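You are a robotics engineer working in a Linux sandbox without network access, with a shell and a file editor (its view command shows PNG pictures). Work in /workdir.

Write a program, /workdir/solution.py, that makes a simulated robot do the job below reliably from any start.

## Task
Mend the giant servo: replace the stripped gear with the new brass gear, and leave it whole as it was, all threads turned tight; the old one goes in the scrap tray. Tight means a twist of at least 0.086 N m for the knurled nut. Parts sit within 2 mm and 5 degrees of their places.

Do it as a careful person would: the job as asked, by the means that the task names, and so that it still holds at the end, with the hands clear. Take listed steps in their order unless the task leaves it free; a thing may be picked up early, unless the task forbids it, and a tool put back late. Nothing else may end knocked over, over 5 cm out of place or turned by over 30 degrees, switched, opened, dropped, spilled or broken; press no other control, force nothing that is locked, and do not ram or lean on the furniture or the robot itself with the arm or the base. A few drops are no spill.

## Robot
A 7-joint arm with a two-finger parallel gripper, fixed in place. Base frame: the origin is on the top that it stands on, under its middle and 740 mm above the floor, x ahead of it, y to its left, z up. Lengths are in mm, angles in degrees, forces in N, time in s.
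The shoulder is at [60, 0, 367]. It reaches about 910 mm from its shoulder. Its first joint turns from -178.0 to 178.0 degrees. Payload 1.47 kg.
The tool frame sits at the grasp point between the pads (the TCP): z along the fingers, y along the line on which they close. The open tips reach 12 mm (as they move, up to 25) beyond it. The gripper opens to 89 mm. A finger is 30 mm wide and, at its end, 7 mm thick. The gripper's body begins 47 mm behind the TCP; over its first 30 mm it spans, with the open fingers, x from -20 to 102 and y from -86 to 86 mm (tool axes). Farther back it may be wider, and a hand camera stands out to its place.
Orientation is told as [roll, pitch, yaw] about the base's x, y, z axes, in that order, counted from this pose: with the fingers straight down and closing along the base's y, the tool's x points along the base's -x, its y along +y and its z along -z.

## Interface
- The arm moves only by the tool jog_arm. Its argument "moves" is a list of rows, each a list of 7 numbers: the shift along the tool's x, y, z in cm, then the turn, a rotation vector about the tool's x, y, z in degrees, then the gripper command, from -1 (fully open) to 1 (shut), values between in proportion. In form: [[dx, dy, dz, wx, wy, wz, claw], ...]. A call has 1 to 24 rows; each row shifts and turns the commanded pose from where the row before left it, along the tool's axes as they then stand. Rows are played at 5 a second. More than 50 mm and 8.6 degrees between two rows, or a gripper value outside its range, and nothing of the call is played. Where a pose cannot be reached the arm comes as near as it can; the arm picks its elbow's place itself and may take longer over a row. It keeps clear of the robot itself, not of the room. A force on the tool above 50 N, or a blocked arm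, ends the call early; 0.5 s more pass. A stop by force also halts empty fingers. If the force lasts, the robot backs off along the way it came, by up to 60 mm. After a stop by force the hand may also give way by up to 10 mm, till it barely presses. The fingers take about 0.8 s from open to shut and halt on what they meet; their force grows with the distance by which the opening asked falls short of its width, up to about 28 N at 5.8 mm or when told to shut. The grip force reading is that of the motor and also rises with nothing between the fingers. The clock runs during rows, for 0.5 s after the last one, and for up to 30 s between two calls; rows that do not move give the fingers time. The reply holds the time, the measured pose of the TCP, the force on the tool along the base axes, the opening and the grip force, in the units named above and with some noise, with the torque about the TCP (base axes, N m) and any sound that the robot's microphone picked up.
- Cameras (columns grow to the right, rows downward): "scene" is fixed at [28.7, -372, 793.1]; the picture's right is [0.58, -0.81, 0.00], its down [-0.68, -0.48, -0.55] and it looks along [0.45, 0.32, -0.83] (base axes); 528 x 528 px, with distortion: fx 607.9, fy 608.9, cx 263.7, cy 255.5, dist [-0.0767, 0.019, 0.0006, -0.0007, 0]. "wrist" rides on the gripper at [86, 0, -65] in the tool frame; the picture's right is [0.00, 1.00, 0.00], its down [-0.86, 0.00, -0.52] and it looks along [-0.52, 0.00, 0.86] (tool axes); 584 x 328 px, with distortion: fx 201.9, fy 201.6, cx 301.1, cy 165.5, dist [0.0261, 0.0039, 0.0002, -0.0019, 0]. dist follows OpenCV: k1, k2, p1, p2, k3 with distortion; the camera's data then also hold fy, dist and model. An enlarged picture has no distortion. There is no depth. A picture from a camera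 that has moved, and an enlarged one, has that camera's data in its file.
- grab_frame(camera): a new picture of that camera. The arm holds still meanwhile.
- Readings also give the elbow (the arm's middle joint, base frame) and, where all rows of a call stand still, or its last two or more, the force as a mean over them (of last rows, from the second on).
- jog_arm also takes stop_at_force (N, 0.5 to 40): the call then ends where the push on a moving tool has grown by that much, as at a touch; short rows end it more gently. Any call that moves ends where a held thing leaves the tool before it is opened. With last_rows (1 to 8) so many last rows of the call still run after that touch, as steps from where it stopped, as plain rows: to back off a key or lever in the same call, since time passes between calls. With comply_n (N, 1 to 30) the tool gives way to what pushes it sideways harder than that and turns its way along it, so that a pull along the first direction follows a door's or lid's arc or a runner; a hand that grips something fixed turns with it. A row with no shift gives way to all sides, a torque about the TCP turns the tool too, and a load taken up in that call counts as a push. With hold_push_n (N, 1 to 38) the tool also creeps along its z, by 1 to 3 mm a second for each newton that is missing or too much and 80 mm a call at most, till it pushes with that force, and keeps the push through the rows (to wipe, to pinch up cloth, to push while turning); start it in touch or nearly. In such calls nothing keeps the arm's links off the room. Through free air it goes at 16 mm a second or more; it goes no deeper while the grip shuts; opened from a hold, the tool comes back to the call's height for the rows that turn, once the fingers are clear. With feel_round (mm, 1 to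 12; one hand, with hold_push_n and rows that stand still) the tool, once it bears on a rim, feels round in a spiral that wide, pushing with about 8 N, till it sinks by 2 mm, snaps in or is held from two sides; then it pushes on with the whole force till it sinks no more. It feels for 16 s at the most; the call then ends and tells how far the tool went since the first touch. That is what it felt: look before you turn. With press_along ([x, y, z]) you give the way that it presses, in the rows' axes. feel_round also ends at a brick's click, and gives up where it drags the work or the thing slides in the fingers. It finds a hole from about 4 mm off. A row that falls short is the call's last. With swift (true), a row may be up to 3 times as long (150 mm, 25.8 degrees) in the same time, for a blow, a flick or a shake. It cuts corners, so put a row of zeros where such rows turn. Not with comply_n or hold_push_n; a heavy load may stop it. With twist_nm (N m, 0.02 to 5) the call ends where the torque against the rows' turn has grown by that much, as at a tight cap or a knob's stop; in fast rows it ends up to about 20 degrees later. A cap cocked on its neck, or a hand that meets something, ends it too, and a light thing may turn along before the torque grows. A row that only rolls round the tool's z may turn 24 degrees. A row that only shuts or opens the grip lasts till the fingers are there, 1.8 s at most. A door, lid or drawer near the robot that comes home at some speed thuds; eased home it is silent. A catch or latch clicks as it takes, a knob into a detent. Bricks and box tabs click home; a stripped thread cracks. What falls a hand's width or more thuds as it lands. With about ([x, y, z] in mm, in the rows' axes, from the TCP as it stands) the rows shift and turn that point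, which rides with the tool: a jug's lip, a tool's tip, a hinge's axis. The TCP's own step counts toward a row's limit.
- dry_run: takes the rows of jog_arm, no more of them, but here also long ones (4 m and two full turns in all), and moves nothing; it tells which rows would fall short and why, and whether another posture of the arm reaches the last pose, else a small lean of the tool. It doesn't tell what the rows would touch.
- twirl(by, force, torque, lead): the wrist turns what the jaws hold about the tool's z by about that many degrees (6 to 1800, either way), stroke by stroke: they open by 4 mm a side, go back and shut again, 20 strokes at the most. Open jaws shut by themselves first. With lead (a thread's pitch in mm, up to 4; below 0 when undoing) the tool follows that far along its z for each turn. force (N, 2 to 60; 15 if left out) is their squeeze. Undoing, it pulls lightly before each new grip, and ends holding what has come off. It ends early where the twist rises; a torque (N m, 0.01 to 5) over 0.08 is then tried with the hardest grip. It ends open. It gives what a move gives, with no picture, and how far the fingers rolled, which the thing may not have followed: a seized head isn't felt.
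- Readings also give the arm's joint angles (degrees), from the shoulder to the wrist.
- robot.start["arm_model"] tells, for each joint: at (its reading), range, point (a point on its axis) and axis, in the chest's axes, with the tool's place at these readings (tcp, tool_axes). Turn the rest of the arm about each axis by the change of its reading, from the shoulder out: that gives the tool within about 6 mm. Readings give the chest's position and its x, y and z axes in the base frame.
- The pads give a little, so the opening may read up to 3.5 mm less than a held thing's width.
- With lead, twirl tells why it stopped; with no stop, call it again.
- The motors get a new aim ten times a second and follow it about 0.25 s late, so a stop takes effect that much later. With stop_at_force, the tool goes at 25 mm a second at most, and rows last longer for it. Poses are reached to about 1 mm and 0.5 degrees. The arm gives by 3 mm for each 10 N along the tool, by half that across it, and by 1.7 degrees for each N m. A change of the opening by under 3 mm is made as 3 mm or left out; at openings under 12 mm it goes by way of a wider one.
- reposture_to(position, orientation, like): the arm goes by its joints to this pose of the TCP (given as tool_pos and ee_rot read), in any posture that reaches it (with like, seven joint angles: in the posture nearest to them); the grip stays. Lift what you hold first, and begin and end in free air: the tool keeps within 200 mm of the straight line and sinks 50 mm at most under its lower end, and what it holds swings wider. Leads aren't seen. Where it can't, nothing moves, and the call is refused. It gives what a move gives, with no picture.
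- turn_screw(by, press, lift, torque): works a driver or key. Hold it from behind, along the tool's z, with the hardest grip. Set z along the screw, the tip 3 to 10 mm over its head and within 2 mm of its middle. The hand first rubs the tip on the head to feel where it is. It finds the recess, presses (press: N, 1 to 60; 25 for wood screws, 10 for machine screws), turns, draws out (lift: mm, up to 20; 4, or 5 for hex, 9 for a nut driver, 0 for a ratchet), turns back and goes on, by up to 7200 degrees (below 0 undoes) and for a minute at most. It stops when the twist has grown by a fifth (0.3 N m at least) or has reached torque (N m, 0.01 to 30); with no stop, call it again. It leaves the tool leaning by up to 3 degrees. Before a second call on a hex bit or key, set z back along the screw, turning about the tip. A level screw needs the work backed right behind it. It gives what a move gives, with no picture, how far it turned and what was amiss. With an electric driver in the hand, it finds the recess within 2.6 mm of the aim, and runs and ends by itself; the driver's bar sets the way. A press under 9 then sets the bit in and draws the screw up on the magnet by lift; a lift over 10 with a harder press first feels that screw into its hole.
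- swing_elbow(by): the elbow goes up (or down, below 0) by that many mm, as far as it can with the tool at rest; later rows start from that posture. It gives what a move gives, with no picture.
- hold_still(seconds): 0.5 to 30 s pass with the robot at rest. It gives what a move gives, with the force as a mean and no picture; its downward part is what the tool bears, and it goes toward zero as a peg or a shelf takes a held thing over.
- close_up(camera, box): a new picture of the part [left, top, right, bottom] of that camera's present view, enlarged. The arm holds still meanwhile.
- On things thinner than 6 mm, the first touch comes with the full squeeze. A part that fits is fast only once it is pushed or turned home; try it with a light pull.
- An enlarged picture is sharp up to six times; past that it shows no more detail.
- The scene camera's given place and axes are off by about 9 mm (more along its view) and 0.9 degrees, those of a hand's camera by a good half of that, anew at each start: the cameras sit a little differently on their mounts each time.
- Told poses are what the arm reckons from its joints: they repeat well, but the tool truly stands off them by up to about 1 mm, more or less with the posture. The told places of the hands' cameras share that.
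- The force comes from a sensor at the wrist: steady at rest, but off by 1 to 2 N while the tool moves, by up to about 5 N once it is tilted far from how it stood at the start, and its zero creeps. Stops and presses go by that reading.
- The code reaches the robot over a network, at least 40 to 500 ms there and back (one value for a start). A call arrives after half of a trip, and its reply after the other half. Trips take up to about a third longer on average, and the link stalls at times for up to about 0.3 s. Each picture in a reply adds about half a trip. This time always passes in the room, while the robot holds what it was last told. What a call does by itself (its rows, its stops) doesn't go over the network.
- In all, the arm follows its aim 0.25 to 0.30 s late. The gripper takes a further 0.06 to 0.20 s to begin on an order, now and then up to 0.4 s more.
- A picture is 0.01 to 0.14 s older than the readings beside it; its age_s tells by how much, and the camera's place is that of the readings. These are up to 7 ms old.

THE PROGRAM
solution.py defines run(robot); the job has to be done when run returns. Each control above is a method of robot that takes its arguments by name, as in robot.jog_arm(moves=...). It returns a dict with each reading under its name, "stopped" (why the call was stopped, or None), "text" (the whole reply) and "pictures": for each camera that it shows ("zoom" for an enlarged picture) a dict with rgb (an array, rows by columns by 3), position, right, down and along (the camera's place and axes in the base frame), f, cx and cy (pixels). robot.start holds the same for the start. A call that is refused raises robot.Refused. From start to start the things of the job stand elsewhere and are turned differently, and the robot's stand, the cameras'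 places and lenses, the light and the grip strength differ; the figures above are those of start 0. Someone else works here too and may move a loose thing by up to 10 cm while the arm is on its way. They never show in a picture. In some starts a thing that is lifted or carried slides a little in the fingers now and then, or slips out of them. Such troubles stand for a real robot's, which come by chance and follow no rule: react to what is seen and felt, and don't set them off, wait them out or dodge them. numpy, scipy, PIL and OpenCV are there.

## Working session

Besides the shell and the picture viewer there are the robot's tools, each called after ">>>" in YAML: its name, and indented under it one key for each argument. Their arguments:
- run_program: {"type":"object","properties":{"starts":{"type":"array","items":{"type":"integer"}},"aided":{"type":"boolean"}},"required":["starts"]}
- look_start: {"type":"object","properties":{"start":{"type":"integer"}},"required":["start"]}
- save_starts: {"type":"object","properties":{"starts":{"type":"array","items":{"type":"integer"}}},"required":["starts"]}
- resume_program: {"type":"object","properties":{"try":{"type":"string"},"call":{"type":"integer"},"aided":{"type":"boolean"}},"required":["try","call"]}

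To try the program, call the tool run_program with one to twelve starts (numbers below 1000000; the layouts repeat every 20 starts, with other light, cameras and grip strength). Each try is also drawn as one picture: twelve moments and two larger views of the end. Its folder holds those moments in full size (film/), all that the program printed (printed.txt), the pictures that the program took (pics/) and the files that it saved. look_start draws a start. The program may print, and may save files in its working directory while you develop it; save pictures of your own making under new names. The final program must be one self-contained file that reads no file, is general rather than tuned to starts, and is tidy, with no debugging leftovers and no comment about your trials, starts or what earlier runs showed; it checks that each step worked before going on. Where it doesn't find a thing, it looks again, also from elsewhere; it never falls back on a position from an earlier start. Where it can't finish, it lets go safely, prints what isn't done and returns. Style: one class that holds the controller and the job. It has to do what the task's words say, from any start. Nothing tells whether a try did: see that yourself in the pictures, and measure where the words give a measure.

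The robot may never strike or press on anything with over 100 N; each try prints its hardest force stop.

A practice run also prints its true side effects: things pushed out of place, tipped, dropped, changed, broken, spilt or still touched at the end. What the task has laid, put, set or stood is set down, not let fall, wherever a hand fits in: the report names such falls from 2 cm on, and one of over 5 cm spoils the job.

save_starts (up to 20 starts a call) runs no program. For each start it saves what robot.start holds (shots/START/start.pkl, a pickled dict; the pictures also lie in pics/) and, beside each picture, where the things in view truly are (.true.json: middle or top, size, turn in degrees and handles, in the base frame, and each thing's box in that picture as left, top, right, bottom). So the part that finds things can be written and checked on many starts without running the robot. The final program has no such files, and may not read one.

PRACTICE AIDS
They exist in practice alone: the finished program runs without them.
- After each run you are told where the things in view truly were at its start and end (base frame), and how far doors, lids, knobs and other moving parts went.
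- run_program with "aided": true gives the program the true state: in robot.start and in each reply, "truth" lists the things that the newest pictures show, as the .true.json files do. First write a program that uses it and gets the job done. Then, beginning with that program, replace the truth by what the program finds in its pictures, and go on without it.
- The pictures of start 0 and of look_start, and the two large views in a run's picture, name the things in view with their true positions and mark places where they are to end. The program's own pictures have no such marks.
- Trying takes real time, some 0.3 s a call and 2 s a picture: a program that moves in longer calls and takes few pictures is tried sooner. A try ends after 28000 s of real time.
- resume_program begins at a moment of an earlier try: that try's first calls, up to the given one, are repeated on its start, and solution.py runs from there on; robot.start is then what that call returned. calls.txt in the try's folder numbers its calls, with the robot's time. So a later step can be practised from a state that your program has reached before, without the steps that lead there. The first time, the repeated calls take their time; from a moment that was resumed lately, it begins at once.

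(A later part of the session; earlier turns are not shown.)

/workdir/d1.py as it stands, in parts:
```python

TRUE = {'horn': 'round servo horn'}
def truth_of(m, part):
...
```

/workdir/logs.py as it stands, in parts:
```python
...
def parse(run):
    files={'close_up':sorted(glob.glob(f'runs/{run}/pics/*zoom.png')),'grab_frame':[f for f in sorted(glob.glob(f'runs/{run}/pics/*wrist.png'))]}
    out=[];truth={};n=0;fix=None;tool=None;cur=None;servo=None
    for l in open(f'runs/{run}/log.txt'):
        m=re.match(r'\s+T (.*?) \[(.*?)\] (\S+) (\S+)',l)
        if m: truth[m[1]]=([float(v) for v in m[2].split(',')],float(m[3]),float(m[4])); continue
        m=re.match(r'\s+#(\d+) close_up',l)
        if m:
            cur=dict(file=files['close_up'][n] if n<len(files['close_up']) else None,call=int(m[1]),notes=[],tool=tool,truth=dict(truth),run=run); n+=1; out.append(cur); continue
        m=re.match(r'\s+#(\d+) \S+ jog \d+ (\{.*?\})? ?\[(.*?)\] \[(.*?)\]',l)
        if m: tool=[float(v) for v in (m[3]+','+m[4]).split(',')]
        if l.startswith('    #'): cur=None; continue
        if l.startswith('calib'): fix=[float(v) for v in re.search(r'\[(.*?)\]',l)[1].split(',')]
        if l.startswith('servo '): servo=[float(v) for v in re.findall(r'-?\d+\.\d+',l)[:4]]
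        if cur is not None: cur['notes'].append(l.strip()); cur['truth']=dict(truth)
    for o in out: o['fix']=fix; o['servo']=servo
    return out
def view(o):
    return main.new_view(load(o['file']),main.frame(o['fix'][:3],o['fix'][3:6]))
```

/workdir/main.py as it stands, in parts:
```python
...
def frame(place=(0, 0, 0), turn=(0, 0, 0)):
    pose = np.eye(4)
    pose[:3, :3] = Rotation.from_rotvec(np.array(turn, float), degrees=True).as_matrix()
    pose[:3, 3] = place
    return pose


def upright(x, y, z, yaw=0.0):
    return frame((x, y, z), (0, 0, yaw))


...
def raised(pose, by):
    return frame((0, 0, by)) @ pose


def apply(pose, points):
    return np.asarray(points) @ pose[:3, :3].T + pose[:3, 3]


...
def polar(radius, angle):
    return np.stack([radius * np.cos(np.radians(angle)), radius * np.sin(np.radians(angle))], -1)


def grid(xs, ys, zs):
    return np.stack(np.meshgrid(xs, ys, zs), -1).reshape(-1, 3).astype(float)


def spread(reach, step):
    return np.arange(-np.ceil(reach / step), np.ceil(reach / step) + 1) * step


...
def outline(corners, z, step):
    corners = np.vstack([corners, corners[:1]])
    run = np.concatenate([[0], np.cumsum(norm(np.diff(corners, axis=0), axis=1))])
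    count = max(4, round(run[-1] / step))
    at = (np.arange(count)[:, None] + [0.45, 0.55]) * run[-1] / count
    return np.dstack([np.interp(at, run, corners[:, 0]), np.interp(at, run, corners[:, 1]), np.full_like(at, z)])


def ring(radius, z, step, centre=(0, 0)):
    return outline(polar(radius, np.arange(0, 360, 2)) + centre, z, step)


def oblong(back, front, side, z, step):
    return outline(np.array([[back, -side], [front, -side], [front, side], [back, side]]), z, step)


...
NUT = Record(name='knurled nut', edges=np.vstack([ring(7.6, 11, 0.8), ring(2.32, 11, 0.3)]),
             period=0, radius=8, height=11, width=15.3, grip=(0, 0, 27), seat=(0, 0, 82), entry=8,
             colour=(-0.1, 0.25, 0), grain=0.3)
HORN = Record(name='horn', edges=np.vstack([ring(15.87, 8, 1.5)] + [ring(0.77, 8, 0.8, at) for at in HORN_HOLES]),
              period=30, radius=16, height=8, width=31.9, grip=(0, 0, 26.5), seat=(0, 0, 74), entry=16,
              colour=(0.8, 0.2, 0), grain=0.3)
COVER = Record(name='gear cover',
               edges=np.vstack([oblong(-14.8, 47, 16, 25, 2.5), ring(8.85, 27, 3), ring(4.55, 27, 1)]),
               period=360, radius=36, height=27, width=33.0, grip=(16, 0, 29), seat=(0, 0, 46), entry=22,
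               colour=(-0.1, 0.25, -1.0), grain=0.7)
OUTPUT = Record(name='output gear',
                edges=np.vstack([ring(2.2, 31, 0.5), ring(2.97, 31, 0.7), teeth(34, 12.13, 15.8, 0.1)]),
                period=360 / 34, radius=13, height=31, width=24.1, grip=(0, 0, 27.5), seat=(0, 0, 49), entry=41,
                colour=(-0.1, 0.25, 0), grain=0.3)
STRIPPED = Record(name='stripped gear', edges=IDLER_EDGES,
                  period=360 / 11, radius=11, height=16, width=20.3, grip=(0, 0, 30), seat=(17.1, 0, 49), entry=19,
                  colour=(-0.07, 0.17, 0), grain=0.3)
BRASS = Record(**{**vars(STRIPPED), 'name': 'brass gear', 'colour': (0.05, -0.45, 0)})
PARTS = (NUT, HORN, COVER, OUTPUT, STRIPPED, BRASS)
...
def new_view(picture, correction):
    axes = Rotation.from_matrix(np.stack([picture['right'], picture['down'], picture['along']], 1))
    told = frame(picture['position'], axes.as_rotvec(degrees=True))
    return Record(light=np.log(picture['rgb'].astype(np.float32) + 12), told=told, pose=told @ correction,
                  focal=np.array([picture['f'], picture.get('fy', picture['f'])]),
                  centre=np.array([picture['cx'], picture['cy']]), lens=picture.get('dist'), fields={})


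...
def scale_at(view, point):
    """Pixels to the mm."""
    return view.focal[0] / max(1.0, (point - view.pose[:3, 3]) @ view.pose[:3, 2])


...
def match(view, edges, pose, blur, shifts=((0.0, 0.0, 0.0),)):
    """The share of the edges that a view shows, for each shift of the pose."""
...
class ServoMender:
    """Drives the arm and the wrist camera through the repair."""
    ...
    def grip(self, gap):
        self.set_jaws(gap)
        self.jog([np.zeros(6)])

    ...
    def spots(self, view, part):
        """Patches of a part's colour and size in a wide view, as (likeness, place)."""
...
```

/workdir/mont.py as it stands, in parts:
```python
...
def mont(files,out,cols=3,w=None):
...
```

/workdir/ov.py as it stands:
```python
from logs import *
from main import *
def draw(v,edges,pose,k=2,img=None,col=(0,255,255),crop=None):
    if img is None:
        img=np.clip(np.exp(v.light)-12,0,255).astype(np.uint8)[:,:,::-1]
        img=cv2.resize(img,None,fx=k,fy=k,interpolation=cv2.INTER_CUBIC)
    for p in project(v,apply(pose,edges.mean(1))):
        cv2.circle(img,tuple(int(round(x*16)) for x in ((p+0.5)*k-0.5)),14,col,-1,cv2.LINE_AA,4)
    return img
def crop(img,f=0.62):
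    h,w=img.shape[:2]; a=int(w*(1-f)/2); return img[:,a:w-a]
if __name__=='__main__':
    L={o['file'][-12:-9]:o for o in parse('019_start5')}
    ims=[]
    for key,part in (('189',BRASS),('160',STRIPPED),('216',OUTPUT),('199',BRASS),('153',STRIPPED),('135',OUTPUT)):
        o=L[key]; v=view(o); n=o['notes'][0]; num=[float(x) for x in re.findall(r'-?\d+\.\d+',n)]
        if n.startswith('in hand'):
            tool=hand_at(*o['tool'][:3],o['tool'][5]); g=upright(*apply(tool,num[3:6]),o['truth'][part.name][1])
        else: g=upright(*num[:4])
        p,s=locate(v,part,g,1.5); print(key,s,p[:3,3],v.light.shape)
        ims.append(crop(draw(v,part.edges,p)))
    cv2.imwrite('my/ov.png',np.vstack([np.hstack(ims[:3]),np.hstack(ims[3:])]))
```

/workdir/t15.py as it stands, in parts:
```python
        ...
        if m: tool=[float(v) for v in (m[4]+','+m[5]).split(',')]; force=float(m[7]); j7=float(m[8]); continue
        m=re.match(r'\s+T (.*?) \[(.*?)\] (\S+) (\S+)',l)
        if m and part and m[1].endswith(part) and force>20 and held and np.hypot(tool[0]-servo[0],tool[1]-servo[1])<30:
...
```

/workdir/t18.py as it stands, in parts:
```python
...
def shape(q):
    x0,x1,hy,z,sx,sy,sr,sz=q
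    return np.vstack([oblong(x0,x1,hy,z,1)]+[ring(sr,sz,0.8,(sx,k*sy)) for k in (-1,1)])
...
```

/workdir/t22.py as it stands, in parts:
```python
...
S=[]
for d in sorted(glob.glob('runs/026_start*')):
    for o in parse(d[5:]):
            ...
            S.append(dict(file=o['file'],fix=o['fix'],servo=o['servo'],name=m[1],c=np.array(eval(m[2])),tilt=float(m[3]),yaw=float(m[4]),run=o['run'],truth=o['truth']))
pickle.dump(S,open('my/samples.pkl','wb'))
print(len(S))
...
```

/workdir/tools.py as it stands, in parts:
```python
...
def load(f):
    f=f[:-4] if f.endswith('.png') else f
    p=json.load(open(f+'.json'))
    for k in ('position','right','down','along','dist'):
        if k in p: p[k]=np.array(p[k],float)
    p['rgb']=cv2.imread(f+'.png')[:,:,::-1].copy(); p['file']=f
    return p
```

View /workdir/my/s0.png

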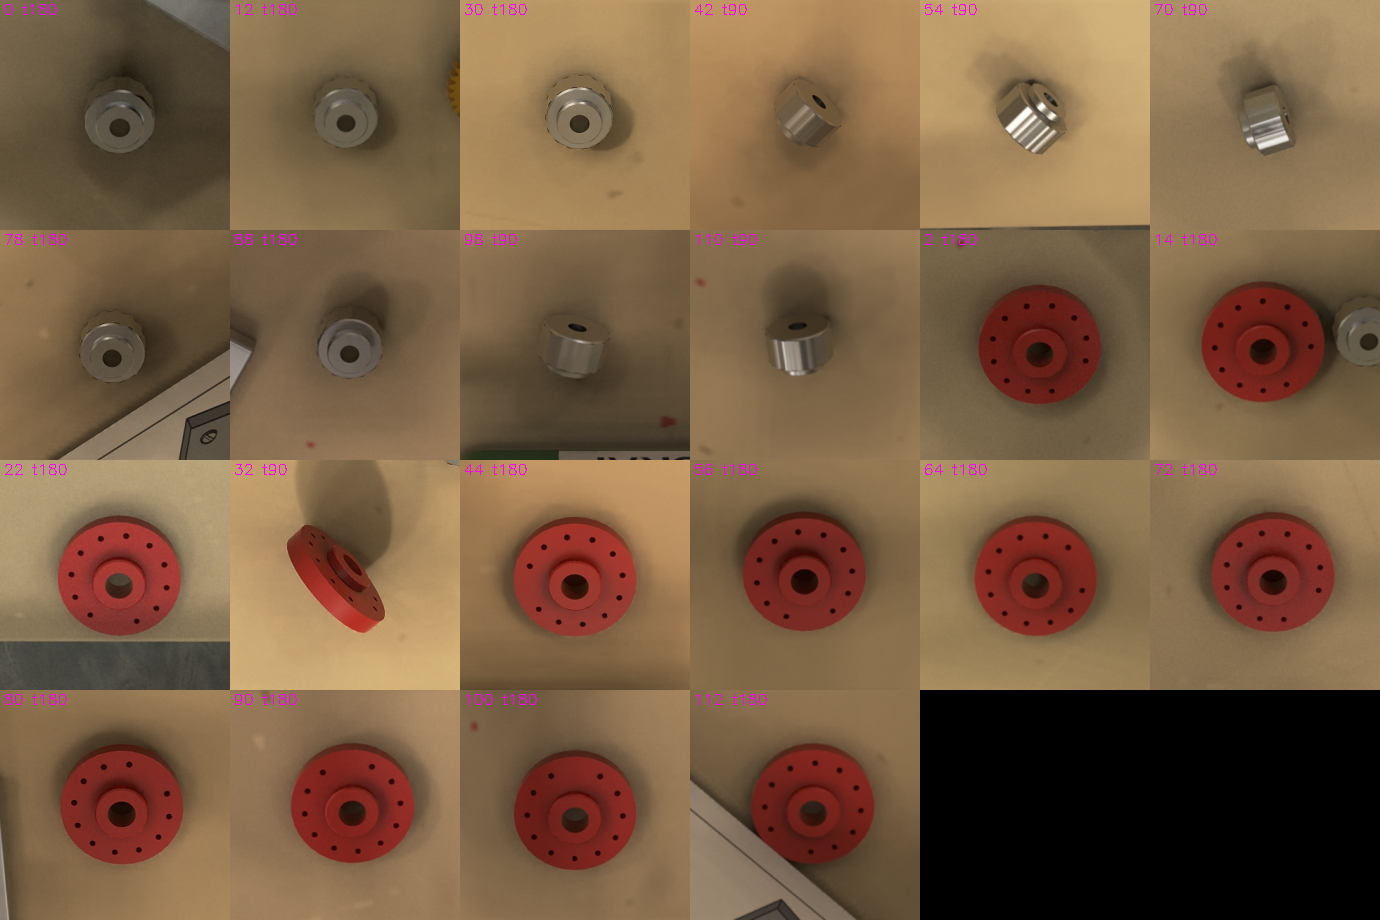

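View /workdir/my/s1.png

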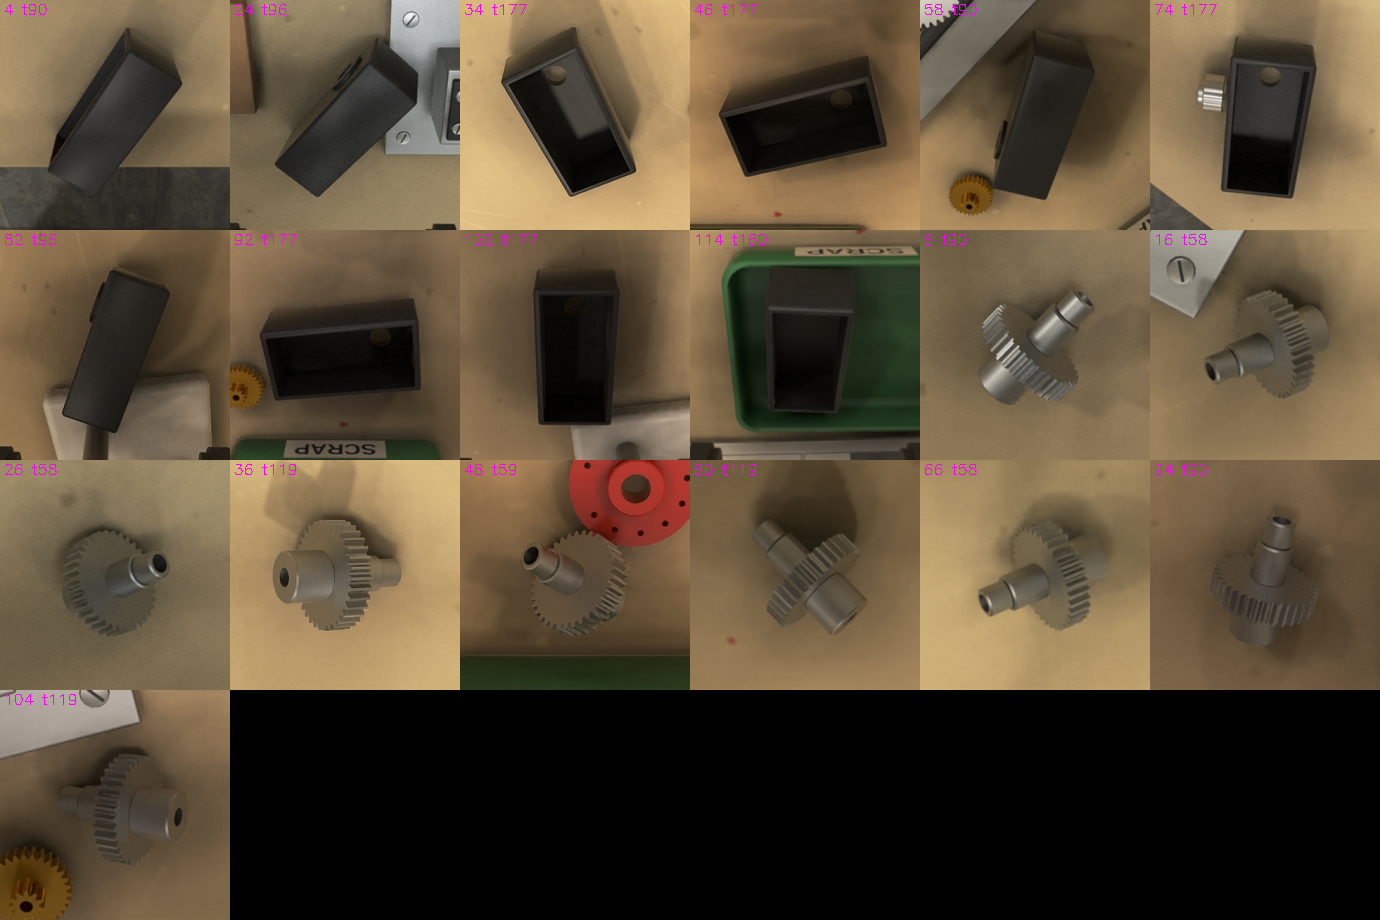

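View /workdir/my/s2.png

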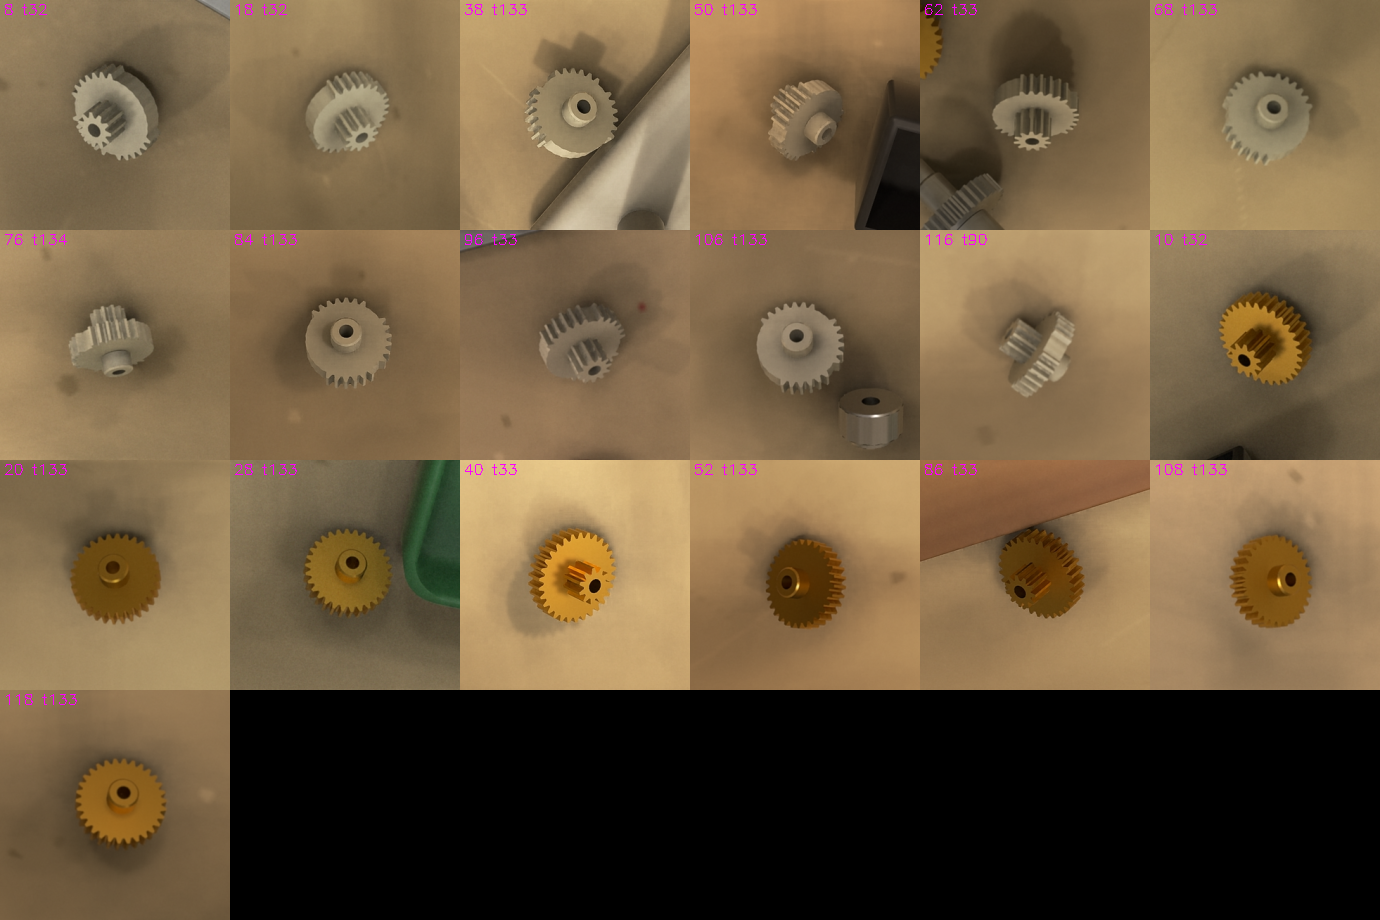

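```bash
cd /workdir && cat > r1.py <<'EOF'
from ov import *
import pickle,time,sys
S=pickle.load(open('my/samples.pkl','rb'))
def V(s): return new_view(load(s['file']),frame(s['fix'][:3],s['fix'][3:6]))
P={p.name:p for p in PARTS}
def round_(r): return polar(r,np.arange(0,360,10))
def layer(low,high,corners,toothed=False): return Record(low=low,high=high,corners=round_(corners) if np.isscalar(corners) else np.array(corners,float),toothed=toothed)
NUT.layers=[layer(0,3,5.3),layer(3,11,7.6)]; NUT.bore=2.32; NUT.tilts=(0,90,180)
HORN.layers=[layer(0,3,6.6),layer(3,8,15.9)]; HORN.bore=3.4; HORN.tilts=(0,90,180)
OUTPUT.layers=[layer(0,11,5.7),layer(11,15.8,12.2,True),layer(15.8,25,4),layer(25,31,3.35)]; OUTPUT.bore=2.2; OUTPUT.tilts=(0,58,90,119,180)
for g in (STRIPPED,BRASS):
    g.layers=[layer(0,4.5,3.4),layer(4.5,9.25,10.1,True),layer(9.25,16,3.7,True)]; g.bore=1.62; g.tilts=(0,32,90,133,180)
COVER.layers=[layer(0,25,[(-14.8,-16),(47,-16),(47,16),(-14.8,16)]),layer(25,27,8.85)]; COVER.bore=4.55; COVER.tilts=(0,90,-90,180)

def filled(part,points):
    hit=np.zeros(points.shape[:-1],bool)
    for l in part.layers:
        if len(l.corners)==4: within=((points[...,:2]>l.corners[0]+.2)&(points[...,:2]<l.corners[2]-.2)).all(-1)
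        else: within=norm(points[...,:2],axis=-1)<l.corners[0,0]-.2
        hit|=within&(points[...,2]>l.low)&(points[...,2]<l.high)
    return hit
def edges_from(part,eye,step=1.0):
    step=max(1.0,part.radius/14)
    E=[ring(part.bore,part.height,step/2)]
    E+=[oblong(-12.8,45,14,0,step)] if part is COVER else [ring(part.bore,0,step/2)]
    for l in part.layers:
        across=l.corners@[-eye[1],eye[0]]
        posts=l.corners[[across.argmin(),across.argmax()]]
        if len(l.corners)==4: posts=l.corners
        for z in (l.low,l.high):
            e=outline(l.corners,z,step)
            if l.toothed:
                m=e.mean(1); d=m*[1,1,0]*0.005; e=np.stack([m-d,m+d],1)
            E.append(e)
        n=max(1,round((l.high-l.low)/step)); zs=l.low+(np.arange(n)[:,None]+[.45,.55])*(l.high-l.low)/n
        if l.toothed:
            mid=outline(l.corners*1.04,(l.low+l.high)/2,step).mean(1); E.append(np.stack([mid-[0,0,.05],mid+[0,0,.05]],1))
        else:
            for p in posts: E.append(np.dstack([np.full_like(zs,p[0]),np.full_like(zs,p[1]),zs]))
    E=np.vstack(E); m=E.mean(1); sight=(eye-m)/norm(eye-m,axis=1)[:,None]
    hidden=filled(part,m[:,None]+sight[:,None]*np.geomspace(0.7,2*part.radius+8,16)[:,None]).any(1)
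    d=np.diff(E,axis=1)[:,0]; d/=norm(d,axis=1)[:,None]
    return E[~hidden&(abs((d*sight).sum(1))<0.9)]
def hull(part): return np.vstack([np.c_[l.corners,np.full(len(l.corners),z)] for l in part.layers for z in (l.low,l.high)])
def rest(part,tilt):
    p=frame(turn=(tilt,0,0))@frame((-part.grip[0],0,-part.height/2))
    return raised(p,-apply(p,hull(part))[:,2].min())
def scores(views,part,pose,shifts,grain,tau):
    tot=0
    for v in views:
        E=edges_from(part,apply(inv(pose),v.pose[:3,3]))
        blur=round(grain*scale_at(v,pose[:3,3]),0)
        tot=tot+(match(v,E,pose,max(blur,1.3),shifts)-tau)*len(E)**POW
    return tot
POW=0.5
def classify(views,part,xy,tau=0.15,reach=5,g=(0.7,0.4)):
    out=[]
    k=max(1,part.radius/20)
    for tilt in part.tilts:
        best=(-1e9,None)
        shifts=grid(spread(reach,k),spread(reach,k),[0])
        for h in (np.arange(0,360,15/k) if tilt%180 or part is COVER else [0]):
            pose=upright(*xy,0,h)@rest(part,tilt)
            s=scores(views,part,pose,shifts,g[0]*k,tau)
            if s.max()>best[0]: best=(s.max(),upright(*(xy+shifts[s.argmax(),:2]),0,h))
        base=best[1]; best=(-1e9,None)
        shifts=grid(spread(1.2*k,.3*k),spread(1.2*k,.3*k),[-1,0,1])
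        for h in (spread(12,3)/k if tilt%180 or part is COVER else [0]):
            pose=base@upright(0,0,0,h)@rest(part,tilt)
            s=scores(views,part,pose,shifts,g[1]*k,tau)
            if s.max()>best[0]: best=(s.max(),frame(shifts[s.argmax()])@pose)
        out.append((best[0],tilt,best[1]))
    return sorted(out,key=lambda o:-o[0])
if __name__=='__main__':
    from mont import mont
    R={}
    for name in sys.argv[1:] or P:
        part=P[name]; ims=[]
        for i in range(0,len(S),2):
            s=S[i]
            if s['name']!=name: continue
            views=[V(s),V(S[i+1])]; t=time.time()
            o=classify(views,part,s['c'][:2]); pose=o[0][2]
            sh=[match(v,edges_from(part,apply(inv(pose),v.pose[:3,3])),pose,round(.4*scale_at(v,pose[:3,3])))[0] for v in views]
            print(i,name,s['tilt'],'OK ' if abs(abs(o[0][1])-s['tilt'])<8 else 'BAD',' '.join('%d:%.1f'%(x[1],x[0]) for x in o),'share %.2f %.2f'%tuple(sh),np.round(apply(pose,(part.grip[0],0,part.height/2))-s['c'],1),'%.1fs'%(time.time()-t))
            R[i]=o
            for v in views:
                im=draw(v,edges_from(part,apply(inv(pose),v.pose[:3,3])),pose,k=1); h,w=im.shape[:2]; im=cv2.resize(im[:,(w-h)//2:(w+h)//2],(260,260),interpolation=cv2.INTER_AREA); cv2.putText(im,str(i),(3,14),0,0.5,(255,0,255),1); ims.append(im)
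        mont(ims,'my/c_%s.png'%name.split()[0],6)
    pickle.dump(R,open('my/R.pkl','wb'))
EOF
python3 r1.py
```

```text
0 knurled nut 180.0 OK  180:23.6 0:9.5 90:5.0 share 1.03 1.16 [-1.1 -0.6  0.5] 0.2s
12 knurled nut 180.0 OK  180:19.5 0:10.3 90:5.9 share 0.98 0.89 [ 0.  -0.3  0.5] 0.2s
30 knurled nut 180.0 OK  180:20.5 0:11.5 90:5.8 share 0.96 0.98 [-0.7 -1.   0.5] 0.2s
42 knurled nut 90.0 OK  90:16.8 0:5.8 180:5.0 share 0.81 1.01 [0.  0.3 1.6] 0.2s
54 knurled nut 90.0 OK  90:12.0 0:6.2 180:5.0 share 0.70 0.67 [-0.1  0.4  0.6] 0.2s
70 knurled nut 90.0 OK  90:5.7 180:3.2 0:3.1 share 0.29 0.53 [-2.7  2.   0.6] 0.2s
78 knurled nut 180.0 OK  180:20.0 0:11.3 90:6.2 share 0.93 0.98 [ 1.  -0.3  0.5] 0.2s
88 knurled nut 180.0 OK  180:20.7 0:12.4 90:5.8 share 1.03 0.94 [0.7 1.  0.5] 0.2s
98 knurled nut 90.0 OK  90:10.9 0:2.6 180:2.3 share 0.64 0.66 [0.7 0.7 0.6] 0.2s
110 knurled nut 90.0 OK  90:10.8 180:3.4 0:2.5 share 0.59 0.69 [-1.  -1.3  1.6] 0.2s
2 horn 180.0 OK  180:25.3 0:17.1 90:0.8 share 0.98 1.02 [-1.3  0.3  1. ] 0.2s
14 horn 180.0 OK  180:26.6 0:16.0 90:1.1 share 1.05 1.03 [ 0.3 -0.6  1. ] 0.2s
22 horn 180.0 OK  180:25.1 0:18.3 90:1.0 share 1.11 0.87 [ 0.7 -0.4  1. ] 0.2s
32 horn 90.0 OK  90:14.3 180:-0.6 0:-1.1 share 0.38 1.00 [-2.2 -0.7 -1.1] 0.2s
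44 horn 180.0 OK  180:27.8 0:17.2 90:1.7 share 1.06 1.10 [-0.7  0.3  1. ] 0.2s
56 horn 180.0 OK  180:28.1 0:16.1 90:1.4 share 1.10 1.08 [-0.3  0.6  1. ] 0.2s
64 horn 180.0 OK  180:27.7 0:18.6 90:1.4 share 1.05 1.11 [0.3 0.4 1. ] 0.2s
72 horn 180.0 OK  180:26.6 0:16.7 90:1.1 share 1.04 1.04 [-0.3 -1.7  1. ] 0.2s
80 horn 180.0 OK  180:28.4 0:13.7 90:1.6 share 1.11 1.09 [1. 0. 0.] 0.2s
90 horn 180.0 OK  180:26.8 0:14.0 90:1.4 share 1.03 1.06 [0.  1.3 0. ] 0.2s
100 horn 180.0 OK  180:25.7 0:14.6 90:0.9 share 1.09 0.94 [1.4 0.7 0. ] 0.2s
112 horn 180.0 OK  180:26.4 0:17.3 90:1.7 share 1.07 1.00 [-1.  -1.3  1. ] 0.2s
4 gear cover 90.0 OK  90:17.9 -90:15.8 180:9.7 0:5.2 share 0.66 0.33 [-1.3  0.5  0. ] 0.7s
24 gear cover 96.0 OK  90:10.7 -90:10.1 180:4.3 0:3.6 share 0.52 0.21 [ 1.3 -2.9 -4. ] 0.7s
34 gear cover 177.0 OK  180:31.5 90:25.7 -90:25.6 0:17.5 share 0.70 0.62 [-1.8 -0.5  0.5] 0.7s
46 gear cover 177.0 OK  180:25.9 90:20.4 -90:17.3 0:13.2 share 0.53 0.62 [0.  0.  1.5] 0.7s
58 gear cover 90.0 OK  -90:17.5 90:17.2 180:6.8 0:4.9 share 0.49 0.61 [-0.5  1.3  0. ] 0.7s
74 gear cover 177.0 OK  180:24.0 -90:14.5 0:10.7 90:10.1 share 0.58 0.55 [ 0.  -1.8  0.5] 0.7s
82 gear cover 96.0 OK  -90:10.7 90:9.1 180:7.7 0:3.8 share 0.49 0.15 [-2.3  2.  -7. ] 0.7s
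92 gear cover 177.0 OK  180:20.4 90:9.9 -90:9.5 0:9.0 share 0.45 0.54 [ 0.5  1.3 -0.5] 0.7s
102 gear cover 177.0 OK  180:20.8 -90:9.6 90:8.6 0:8.4 share 0.58 0.47 [1.3 0.5 0.5] 0.6s
114 gear cover 160.0 BAD 180:6.4 -90:6.3 90:6.1 0:3.9 share 0.22 0.21 [ -3.2   3.6 -11.5] 0.7s
6 output gear 90.0 OK  90:11.8 119:5.7 58:2.4 0:-0.4 180:-0.8 share 0.49 0.54 [-1.   0.   0.2] 0.8s
16 output gear 58.0 OK  58:14.5 119:3.0 180:2.1 0:1.4 90:-1.0 share 0.55 0.62 [0.3 0.  1. ] 0.8s
26 output gear 58.0 OK  58:14.1 119:0.9 90:-0.4 180:-0.6 0:-2.9 share 0.55 0.56 [ 0.7 -0.7  1. ] 0.8s
36 output gear 119.0 OK  119:12.0 58:4.5 90:-0.0 180:-2.3 0:-2.9 share 0.49 0.40 [-0.7 -1.  -0.2] 0.8s
48 output gear 59.0 OK  58:14.3 119:1.8 90:1.1 180:0.4 0:-2.3 share 0.61 0.51 [-0.3  0.6  1. ] 0.8s
60 output gear 119.0 OK  119:16.9 58:3.4 90:1.7 180:-2.1 0:-2.7 share 0.65 0.67 [-0.3  0.7 -0.2] 0.7s
66 output gear 58.0 OK  58:12.0 180:2.4 119:1.8 0:0.5 90:-0.4 share 0.49 0.53 [0.  0.9 1. ] 0.8s
94 output gear 90.0 OK  90:9.9 119:2.3 58:0.6 180:-1.7 0:-2.0 share 0.45 0.44 [0.3 0.7 1.2] 0.8s
104 output gear 119.0 OK  119:13.2 58:1.8 90:0.2 180:-1.2 0:-2.7 share 0.44 0.64 [ 1.   0.1 -0.2] 0.8s
8 stripped gear 32.0 BAD 90:1.2 133:0.7 32:-0.8 0:-0.9 180:-1.2 share 0.24 0.15 [-0.1  1.4  0.1] 0.6s
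18 stripped gear 32.0 BAD 90:1.5 133:-0.8 32:-1.2 0:-1.9 180:-2.4 share 0.33 0.09 [6.2 2.4 1.1] 0.7s
38 stripped gear 133.0 OK  133:1.8 180:0.9 90:0.1 32:-1.4 0:-2.1 share 0.37 0.05 [-1.1 -0.4  1.2] 0.6s
50 stripped gear 133.0 OK  133:6.6 180:1.1 32:0.4 90:0.3 0:-1.6 share 0.36 0.41 [0.3 0.1 1.2] 0.7s
62 stripped gear 33.0 OK  32:2.1 90:1.4 133:0.5 0:-1.0 180:-1.6 share 0.20 0.25 [0.3 1.3 0.6] 0.7s
68 stripped gear 133.0 OK  133:5.6 180:1.7 90:1.5 0:-0.4 32:-1.0 share 0.34 0.36 [ 1.  -0.3  1.2] 0.7s
76 stripped gear 134.0 OK  133:4.9 180:1.6 90:0.8 32:-0.5 0:-0.8 share 0.31 0.34 [-1.4 -1.7  0.2] 0.6s
84 stripped gear 133.0 OK  133:5.0 180:1.8 90:0.3 32:-1.1 0:-1.6 share 0.36 0.32 [ 0.9 -2.3  1.2] 0.7s
96 stripped gear 33.0 OK  32:2.1 0:0.4 90:-0.0 133:-0.6 180:-2.2 share 0.23 0.23 [0.7 1.2 0.6] 0.7s
106 stripped gear 133.0 OK  133:3.7 180:0.0 90:-0.2 32:-1.8 0:-2.1 share 0.31 0.26 [-1.1  0.4  1.2] 0.6s
116 stripped gear 90.0 OK  90:7.9 133:1.5 32:0.5 180:-0.4 0:-0.8 share 0.57 0.31 [-0.3 -1.7  1.1] 0.7s
10 brass gear 32.0 OK  32:5.2 133:3.7 0:1.8 90:1.7 180:1.5 share 0.40 0.26 [-1.7  0.6  0.6] 0.7s
20 brass gear 133.0 OK  133:5.5 180:2.0 90:-0.3 0:-0.5 32:-0.5 share 0.35 0.35 [1.7 0.7 1.2] 0.7s
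28 brass gear 133.0 OK  133:8.8 180:2.9 90:1.4 32:-0.2 0:-0.4 share 0.54 0.44 [0.3 0.  1.2] 0.6s
40 brass gear 33.0 OK  32:5.8 180:0.6 133:0.3 90:-0.0 0:-0.6 share 0.31 0.44 [0.  0.  0.6] 0.6s
52 brass gear 133.0 OK  133:7.6 90:0.4 180:0.3 32:-1.1 0:-1.8 share 0.48 0.36 [ 0.3 -2.   1.2] 0.6s
86 brass gear 33.0 OK  32:5.1 90:2.0 133:1.7 0:1.3 180:-0.2 share 0.31 0.34 [ 0.9 -0.4  0.6] 0.6s
108 brass gear 133.0 OK  133:7.6 180:0.4 90:0.3 32:-2.0 0:-2.2 share 0.41 0.43 [1.3 0.3 0.2] 0.6s
118 brass gear 133.0 OK  133:8.4 180:2.6 90:1.0 32:-0.7 0:-1.2 share 0.53 0.41 [-0.6 -1.   1.2] 0.6s
```

View /workdir/my/c_stripped.png

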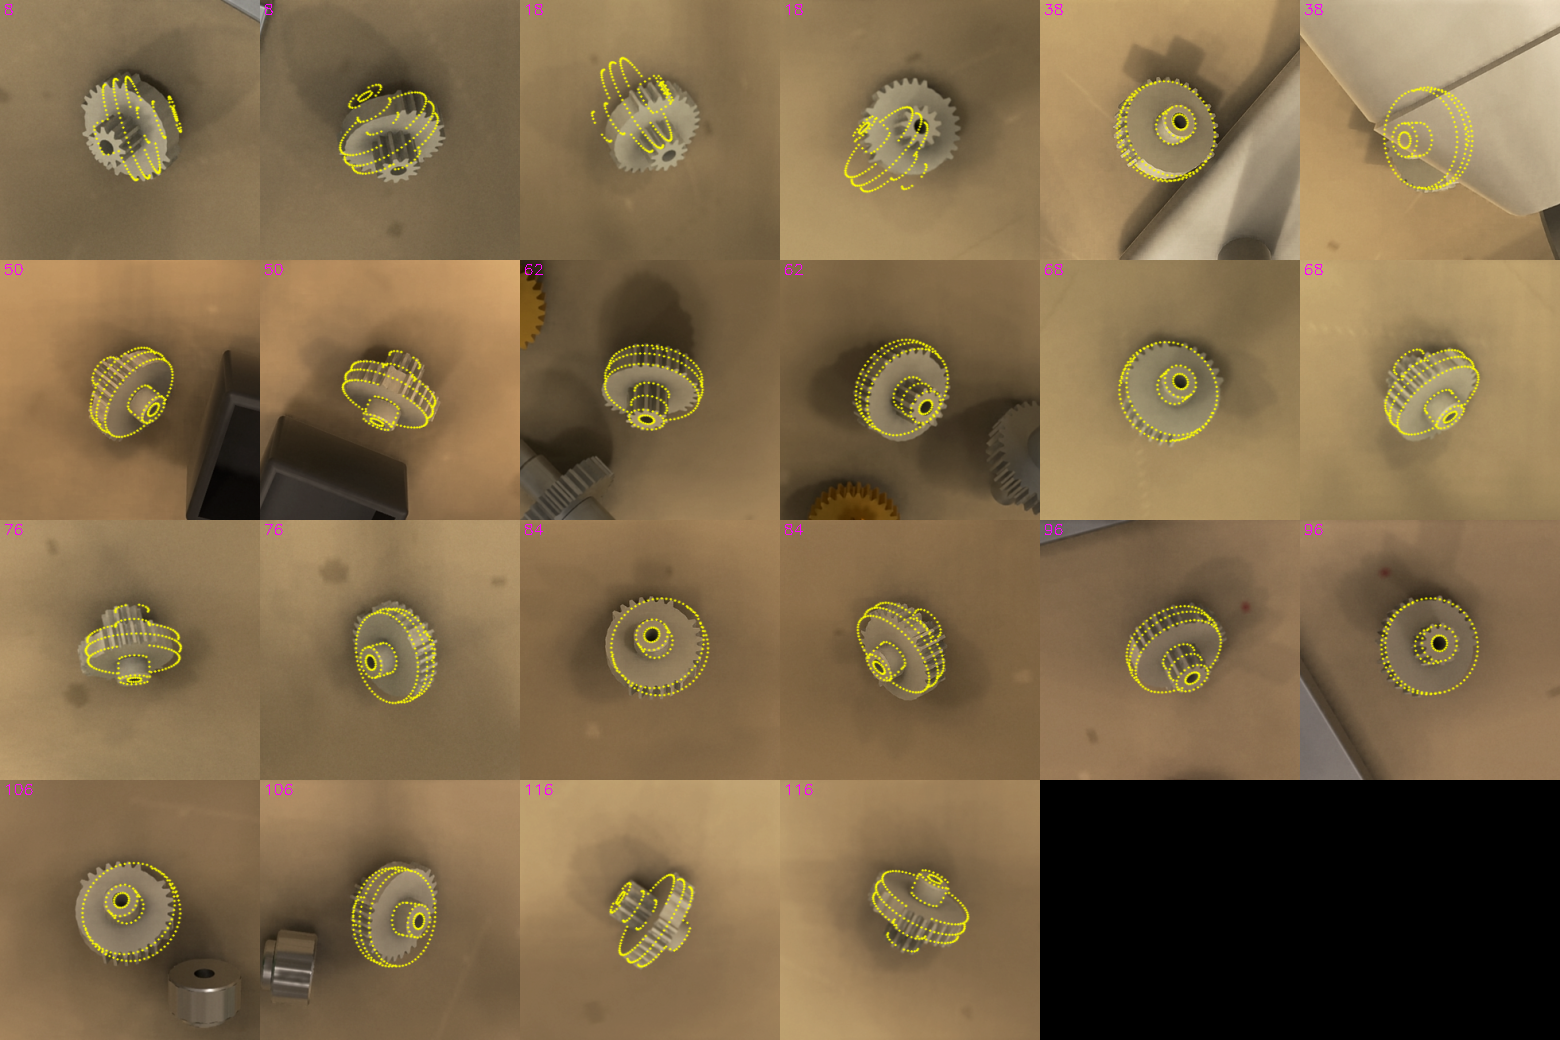

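```bash
cd /workdir && cat > r2.py <<'EOF'
from r1 import *
import r1
def softened(view,point,px):
    """a view scaled down to px pixels a mm"""
    k=px/scale_at(view,point)
    light=cv2.resize(view.light,None,fx=k,fy=k,interpolation=cv2.INTER_AREA)
    return Record(**{**vars(view),'light':light,'focal':view.focal*k,'centre':(view.centre+.5)*k-.5,'fields':{}})
def edges2(part,eye,fine):
    step=max(1.0,part.radius/14)
    E=[ring(part.bore,part.height,step/BW)]
    E+=[oblong(-12.8,45,14,0,step)] if part is COVER else [ring(part.bore,0,step/BW)]
    for l in part.layers:
        across=l.corners@[-eye[1],eye[0]]
        posts=l.corners[[across.argmin(),across.argmax()]]
        if len(l.corners)==4: posts=l.corners
        if fine and l.toothed:
            if AX:
                mid=outline(l.corners*1.04,(l.low+l.high)/2,step/AX).mean(1); E.append(np.stack([mid-[0,0,.05],mid+[0,0,.05]],1))
            continue
        E+=[outline(l.corners,z,step) for z in (l.low,l.high)]
        n=max(1,round((l.high-l.low)/step)); zs=l.low+(np.arange(n)[:,None]+[.45,.55])*(l.high-l.low)/n
        for p in posts: E.append(np.dstack([np.full_like(zs,p[0]),np.full_like(zs,p[1]),zs]))
    E=np.vstack(E); m=E.mean(1); sight=(eye-m)/norm(eye-m,axis=1)[:,None]
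    hidden=filled(part,m[:,None]+sight[:,None]*np.geomspace(0.7,2*part.radius+8,16)[:,None]).any(1)
    d=np.diff(E,axis=1)[:,0]; d/=norm(d,axis=1)[:,None]
    return E[~hidden&(abs((d*sight).sum(1))<0.9)]
def scores(views,part,pose,shifts,grain,tau):
    tot=0
    for v,fine in views:
        E=edges2(part,apply(inv(pose),v.pose[:3,3]),fine)
        if len(E)<2: continue
        blur=round(grain*scale_at(v,pose[:3,3]),0)
        tot=tot+(match(v,E,pose,max(blur,1.0),shifts)-tau)*len(E)**0.5
    return tot
r1.scores=scores
if __name__=='__main__':
  for px,usefine,AX,BW in ((1.2,0,0,2),(1.6,0,0,2),(2.2,0,0,2),(1.6,1,0,2),(1.6,1,1,2),(1.6,1,1,4),(1.2,1,1,3)):
    line=[]
    for i in range(0,len(S),2):
        s=S[i]; part=P[s['name']]
        if part not in (STRIPPED,BRASS): continue
        vs=[V(s),V(S[i+1])]
        views=[(softened(v,s['c'],px),0) for v in vs]+[(v,1) for v in vs]*usefine
        o=classify(views,part,s['c'][:2])
        good=[x[0] for x in o if abs(abs(x[1])-s['tilt'])<8][0]; other=[x[0] for x in o if abs(abs(x[1])-s['tilt'])>=8][0]
        line.append('%.0f/%.0f'%(good,other))
    print(px,usefine,AX,BW,*line)
EOF
python3 r2.py
```

```text
1.2 0 0 2 12/8 12/8 13/9 10/10 11/10 3/3 13/10 6/5 8/7 12/6 12/11 9/7 11/11 10/7 7/5 12/10 11/10 8/5 12/11
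1.6 0 0 2 13/7 11/7 13/8 10/8 12/10 4/3 13/10 7/5 8/6 13/5 12/10 9/6 12/10 11/5 9/5 13/9 11/9 8/4 12/9
2.2 0 0 2 11/6 10/6 10/6 9/6 10/7 3/1 9/6 4/4 7/3 11/4 10/8 8/3 9/8 10/4 6/3 11/7 9/5 7/2 10/7
1.6 1 0 2 19/10 16/10 20/8 21/12 24/15 11/6 21/10 18/5 16/8 18/7 25/16 19/8 24/16 18/8 15/6 22/14 23/15 17/5 23/12
1.6 1 1 2 19/9 21/10 22/9 24/13 26/14 11/5 22/12 22/7 20/10 22/9 27/17 22/9 26/18 26/11 17/7 23/14 23/15 22/6 25/12
1.6 1 1 4 21/14 23/9 25/13 26/16 28/18 12/8 26/14 23/8 21/13 24/8 29/20 23/11 28/20 28/9 20/9 25/17 26/19 25/6 27/15
1.2 1 1 3 19/12 22/11 24/13 25/16 25/16 11/5 23/14 21/8 22/13 22/9 27/19 23/11 26/19 26/9 17/6 23/16 24/17 24/7 26/15
```

```bash
cd /workdir && cat > r3.py <<'EOF'
from r1 import *
from r2 import softened
def edges3(part,eye,fine):
    step=max(1.0,part.radius/14)
    E=[ring(part.bore,part.height,step/2)]
    E+=[oblong(-12.8,45,14,0,step)] if part is COVER else [ring(part.bore,0,step/2)]
    for l in part.layers:
        across=l.corners@[-eye[1],eye[0]]
        posts=l.corners[[across.argmin(),across.argmax()]]
        if len(l.corners)==4: posts=l.corners
        if fine and l.toothed and MODE: 
            if MODE==2:
                mid=outline(l.corners*1.04,(l.low+l.high)/2,step).mean(1); E.append(np.stack([mid-[0,0,.05],mid+[0,0,.05]],1))
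            continue
        E+=[outline(l.corners,z,step) for z in (l.low,l.high)]
        n=max(1,round((l.high-l.low)/step)); zs=l.low+(np.arange(n)[:,None]+[.45,.55])*(l.high-l.low)/n
        for p in posts: E.append(np.dstack([np.full_like(zs,p[0]),np.full_like(zs,p[1]),zs]))
    E=np.vstack(E); m=E.mean(1); sight=(eye-m)/norm(eye-m,axis=1)[:,None]
    hidden=filled(part,m[:,None]+sight[:,None]*np.geomspace(0.7,2*part.radius+8,16)[:,None]).any(1)
    return E[~hidden]
def sc(views,part,pose,shifts,grain):
    tot=0;n=0
    for v,fine in views:
        E=edges3(part,apply(inv(pose),v.pose[:3,3]),fine)
        w=len(E)**POW
        tot=tot+match(v,E,pose,max(round(grain*scale_at(v,pose[:3,3])),1.0),shifts)*w; n+=w
    return tot/n
def classify3(vs,part,xy,reach=12,levels=(0,4,8)):
    out=[]; k=max(1,part.radius/20); c=np.r_[xy,8]
    soft=[(softened(v,c,1.6),0) for v in vs]; fine=[(v,1) for v in vs]
    for tilt in part.tilts:
        best=(-1e9,None); shifts=grid(spread(reach,k),spread(reach,k),levels)
        for h in (np.arange(0,360,15/k) if tilt%180 or part is COVER else [0]):
            s=sc(soft,part,upright(*xy,0,h)@rest(part,tilt),shifts,0.6*k)
            if s.max()>best[0]: best=(s.max(),upright(*(np.r_[xy,0]+shifts[s.argmax()]),h))
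        base=best[1]; best=(-1e9,None); shifts=grid(spread(1.6*k,.4*k),spread(1.6*k,.4*k),spread(3,1) if len(vs)>1 else [0])
        for h in (spread(12,4)/k if tilt%180 or part is COVER else [0]):
            pose=base@upright(0,0,0,h)@rest(part,tilt)
            s=sc(soft+fine,part,pose,shifts,0.4*k)
            if s.max()>best[0]: best=(s.max(),frame(shifts[s.argmax()])@pose)
        out.append((best[0],tilt,best[1]))
    return sorted(out,key=lambda o:-o[0])
MODE=2;POW=1
if __name__=='__main__':
  rng=np.random.default_rng(0)
  for MODE,POW,nv in ((0,0,2),(1,0,2),(2,0,2),(2,0,1)):
    print('MODE',MODE,POW,nv); t=time.time()
    for name,part in P.items():
      line=[]
      for i in range(0,len(S),2):
        s=S[i]
        if s['name']!=name or s['tilt'] in (96,160): continue
        o=classify3([V(s),V(S[i+1])][:nv],part,s['c'][:2]+rng.uniform(-6,6,2),levels=(0,4,8) if nv>1 else (0,))
        good=[x for x in o if abs(abs(x[1])-s['tilt'])<8][0]; other=[x[0] for x in o if abs(abs(x[1])-s['tilt'])>=8][0]
        err=norm(apply(good[2],(part.grip[0],0,part.height/2))-s['c'])
        line.append('%.0f/%.0f%s'%(100*good[0],100*other,'!%.0f'%err if err>3.5 else ''))
      print('  ',name[:5],*line)
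    print('   time',(time.time()-t)/57)
EOF
python3 r3.py
```

```text
MODE 0 0 2
   knurl 81/62 73/65 75/66 58/38 47/40 31/33 74/68 81/70 40/26 46/31
   horn 91/84 94/86 94/81 60/17!4 96/84 97/84 100/85 94/84 94/85 93/84 93/84 92/79
   gear  69/43 94/80 83/55 64/36 84/48 72/46 77/42
   outpu 37/21 39/23 44/18 33/23 38/15 43/24 39/17 30/18 32/18
   strip 47/41 46/37 30/25 42/29 41/31 54/49 46/28 52/46 31/26 51/42 45/29
   brass 35/40 45/37 48/41 36/30 46/34!4 40/32 46/38 46/39
   time 2.730045113647193
MODE 1 0 2
   knurl 80/61 73/65 76/67 59/38 46/40 30/33 75/68 81/69 41/26 48/31
   horn 90/83 94/86 97/81 60/17!4 95/84 94/87 100/84 92/85 98/86 95/84 92/84 91/78
   gear  67/44 95/80 82/54 65/36 83/47 73/46 78/44
   outpu 49/22 54/24 65/20 47/24 59/31 64/25 52/21 42/20 52/18
   strip 70/40 80/37 45/37 63/38 65/35 77/69 64/41 77/69 69/31 71/64 38/31!12
   brass 59/39 69/61 78/64 82/37 69/42 68/35 75/69 76/56
   time 2.7309467708855344
MODE 2 0 2
   knurl 81/62 74/65 77/67 58/38 46/40 39/33 75/68 81/70 40/26 48/31
   horn 90/81 91/81 96/82 61/17!4 95/83 97/86 100/85 95/86 97/85 94/83 95/85 93/79
   gear  69/37 94/81 81/52 65/36 84/49 74/46 77/44
   outpu 56/23 57/24 66/25 57/33 60/12 69/33 55/16 46/18 55/22
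   strip 57/35 66/32 41/26 62/37 66/33 75/53 64/34 73/50 51/30 64/40 64/24
   brass 65/38 66/38 72/42 55/37 68/41 77/29 66/45 68/38
   time 2.6775677538754645
MODE 2 0 1
   knurl 78/68 74/68 83/68 33/42!7 50/42 35/36 71/70 82/71 45/27 50/38
   horn 90/78 91/81 100/82 85/21 99/86 95/81 97/80 93/83 94/81 95/79 96/80 95/80
   gear  86/49 88/67 88/67 66/30 96/53 85/60 89/49
   outpu 56/26 61/23 69/30 66/28 62/20 65/23 58/20 50/26 47/16
   strip 60/42 75/37 73/48 70/43 63/36 74/52 58/34 71/48 58/28 63/39 69/30
   brass 73/38 58/33 71/43 67/41 74/48 81/30 67/36 62/38
   time 0.45562277342143814
```

```bash
cd /workdir && cat > r4.py <<'EOF'
from r1 import *
def offline(run):
    L=parse(run); o=L[0]; corr=frame(o['fix'][:3],o['fix'][3:6])
    m=ServoMender.__new__(ServoMender); m.servo=upright(*o['servo'][:2],0,o['servo'][3]); m.poses={}
    W=sorted(glob.glob(f'runs/{run}/pics/*wrist.png'))[1:]
    m.survey=[new_view(load(f),corr) for f in W[:3]]
    m.table=np.array(eval(re.search(r'table (\[.*?\])',open(f'runs/{run}/log.txt').read())[1]),np.float32)
    return m,W,corr
def drops(run):
    m,W,corr=offline(run); n=-1; truth={}
    for l in open(f'runs/{run}/log.txt'):
        if re.match(r'\s+#\d+ grab_frame wrist',l): n+=1
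        t=re.match(r'\s+T (.*?) \[(.*?)\] (\S+) (\S+)',l)
        if t: truth[t[1].replace('round servo ','')]=np.array(eval(t[2]))
        d=re.match(r'dropped (.*) ([\d.]+) (\[.*?\]) (\S+)',l)
        if d:
            c=np.array(eval(d[3]))
            m.poses={k:upright(*v[:2],0)@frame((-P[k].grip[0],0,0)) for k,v in truth.items() if k in P and k!=d[1] and -5<v[2]<30}
            if c[2]>0: yield m,new_view(load(W[n]),corr),P[d[1]],c,float(d[4]),W[n]
if __name__=='__main__':
    R={}
    for d in sorted(glob.glob('runs/026_start*')):
        for m,v,part,c,tilt,f in drops(d[5:]):
            sp=m.spots(v,part); last=v.pose[:2,3]
            sp.sort(key=lambda spot: -spot[0] / (1 + (norm(spot[1] - last) / 180) ** 2))
            r=[k for k,(s,p) in enumerate(sp) if norm(p-c[:2])<(9 if part is not COVER else 25)]
            R.setdefault(part.name,[]).append('%d:%s'%(tilt,'%d(%.1f)'%(r[0],sp[r[0]][0]) if r else '-'+f[14:-10].replace('pics/','')))
    for k,v in R.items(): print(k,*v)
EOF
python3 r4.py
```

```text
knurled nut 180:0(1.0) 180:0(1.4) 0:0(1.1) 180:0(0.9) 0:0(1.3) 90:0(1.0) 0:0(1.1) 90:-45/136 0:0(1.4) 0:0(1.4) 90:0(0.9) 0:0(1.1) 180:1(0.7) 180:0(1.2) 0:0(1.3) 90:0(0.7) 90:0(0.8)
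horn 0:0(0.8) 0:0(0.5) 180:0(0.8) 0:0(1.1) 180:-41/161 0:0(1.1) 180:0(0.8) 0:0(1.2) 90:0(0.4) 0:0(1.0) 180:0(0.5) 0:0(1.0) 0:0(0.8) 180:0(1.1) 180:0(0.9) 0:0(1.0) 180:-47/187 0:0(1.1) 0:0(0.6) 180:0(1.0) 180:0(0.8) 0:0(0.7) 0:0(0.9) 180:0(0.8) 0:0(1.1) 180:-56/160
gear cover 0:0(1.0) 90:0(1.0) 0:0(0.9) 177:-41/209 0:0(1.0) 96:0(0.8) 0:0(1.1) 177:0(1.5) 0:0(1.0) 177:0(1.0) 0:0(1.0) 90:0(0.8) 0:0(0.6) 0:0(1.0) 177:0(1.2) 0:0(1.0) 96:0(0.9) 0:0(0.9) 177:0(0.9) 0:0(1.0) 177:0(1.3) 0:0(1.1) 160:0(0.8)
output gear 0:0(1.3) 90:0(0.6) 58:0(0.6) 58:2(0.7) 119:1(0.8) 0:0(1.2) 59:1(0.4) 119:0(0.7) 58:0(0.7) 0:0(1.3) 90:0(1.0) 0:0(1.1) 90:0(0.8) 119:1(0.5) 0:0(1.3)
stripped gear 32:3(0.7) 32:0(0.8) 0:0(0.8) 133:9(0.4) 133:0(0.8) 33:1(0.6) 0:0(0.7) 133:-46/266 134:0(0.9) 0:1(0.9) 133:0(0.8) 33:0(0.7) 133:0(0.8) 90:2(0.8)
brass gear 32:0(1.6) 133:0(1.7) 133:0(1.3) 33:-43/300 133:0(1.6) 0:0(1.6) 0:-46/314 33:0(1.2) 0:0(1.7) 0:0(1.2) 0:0(1.6) 133:0(1.6) 133:0(1.5)
```

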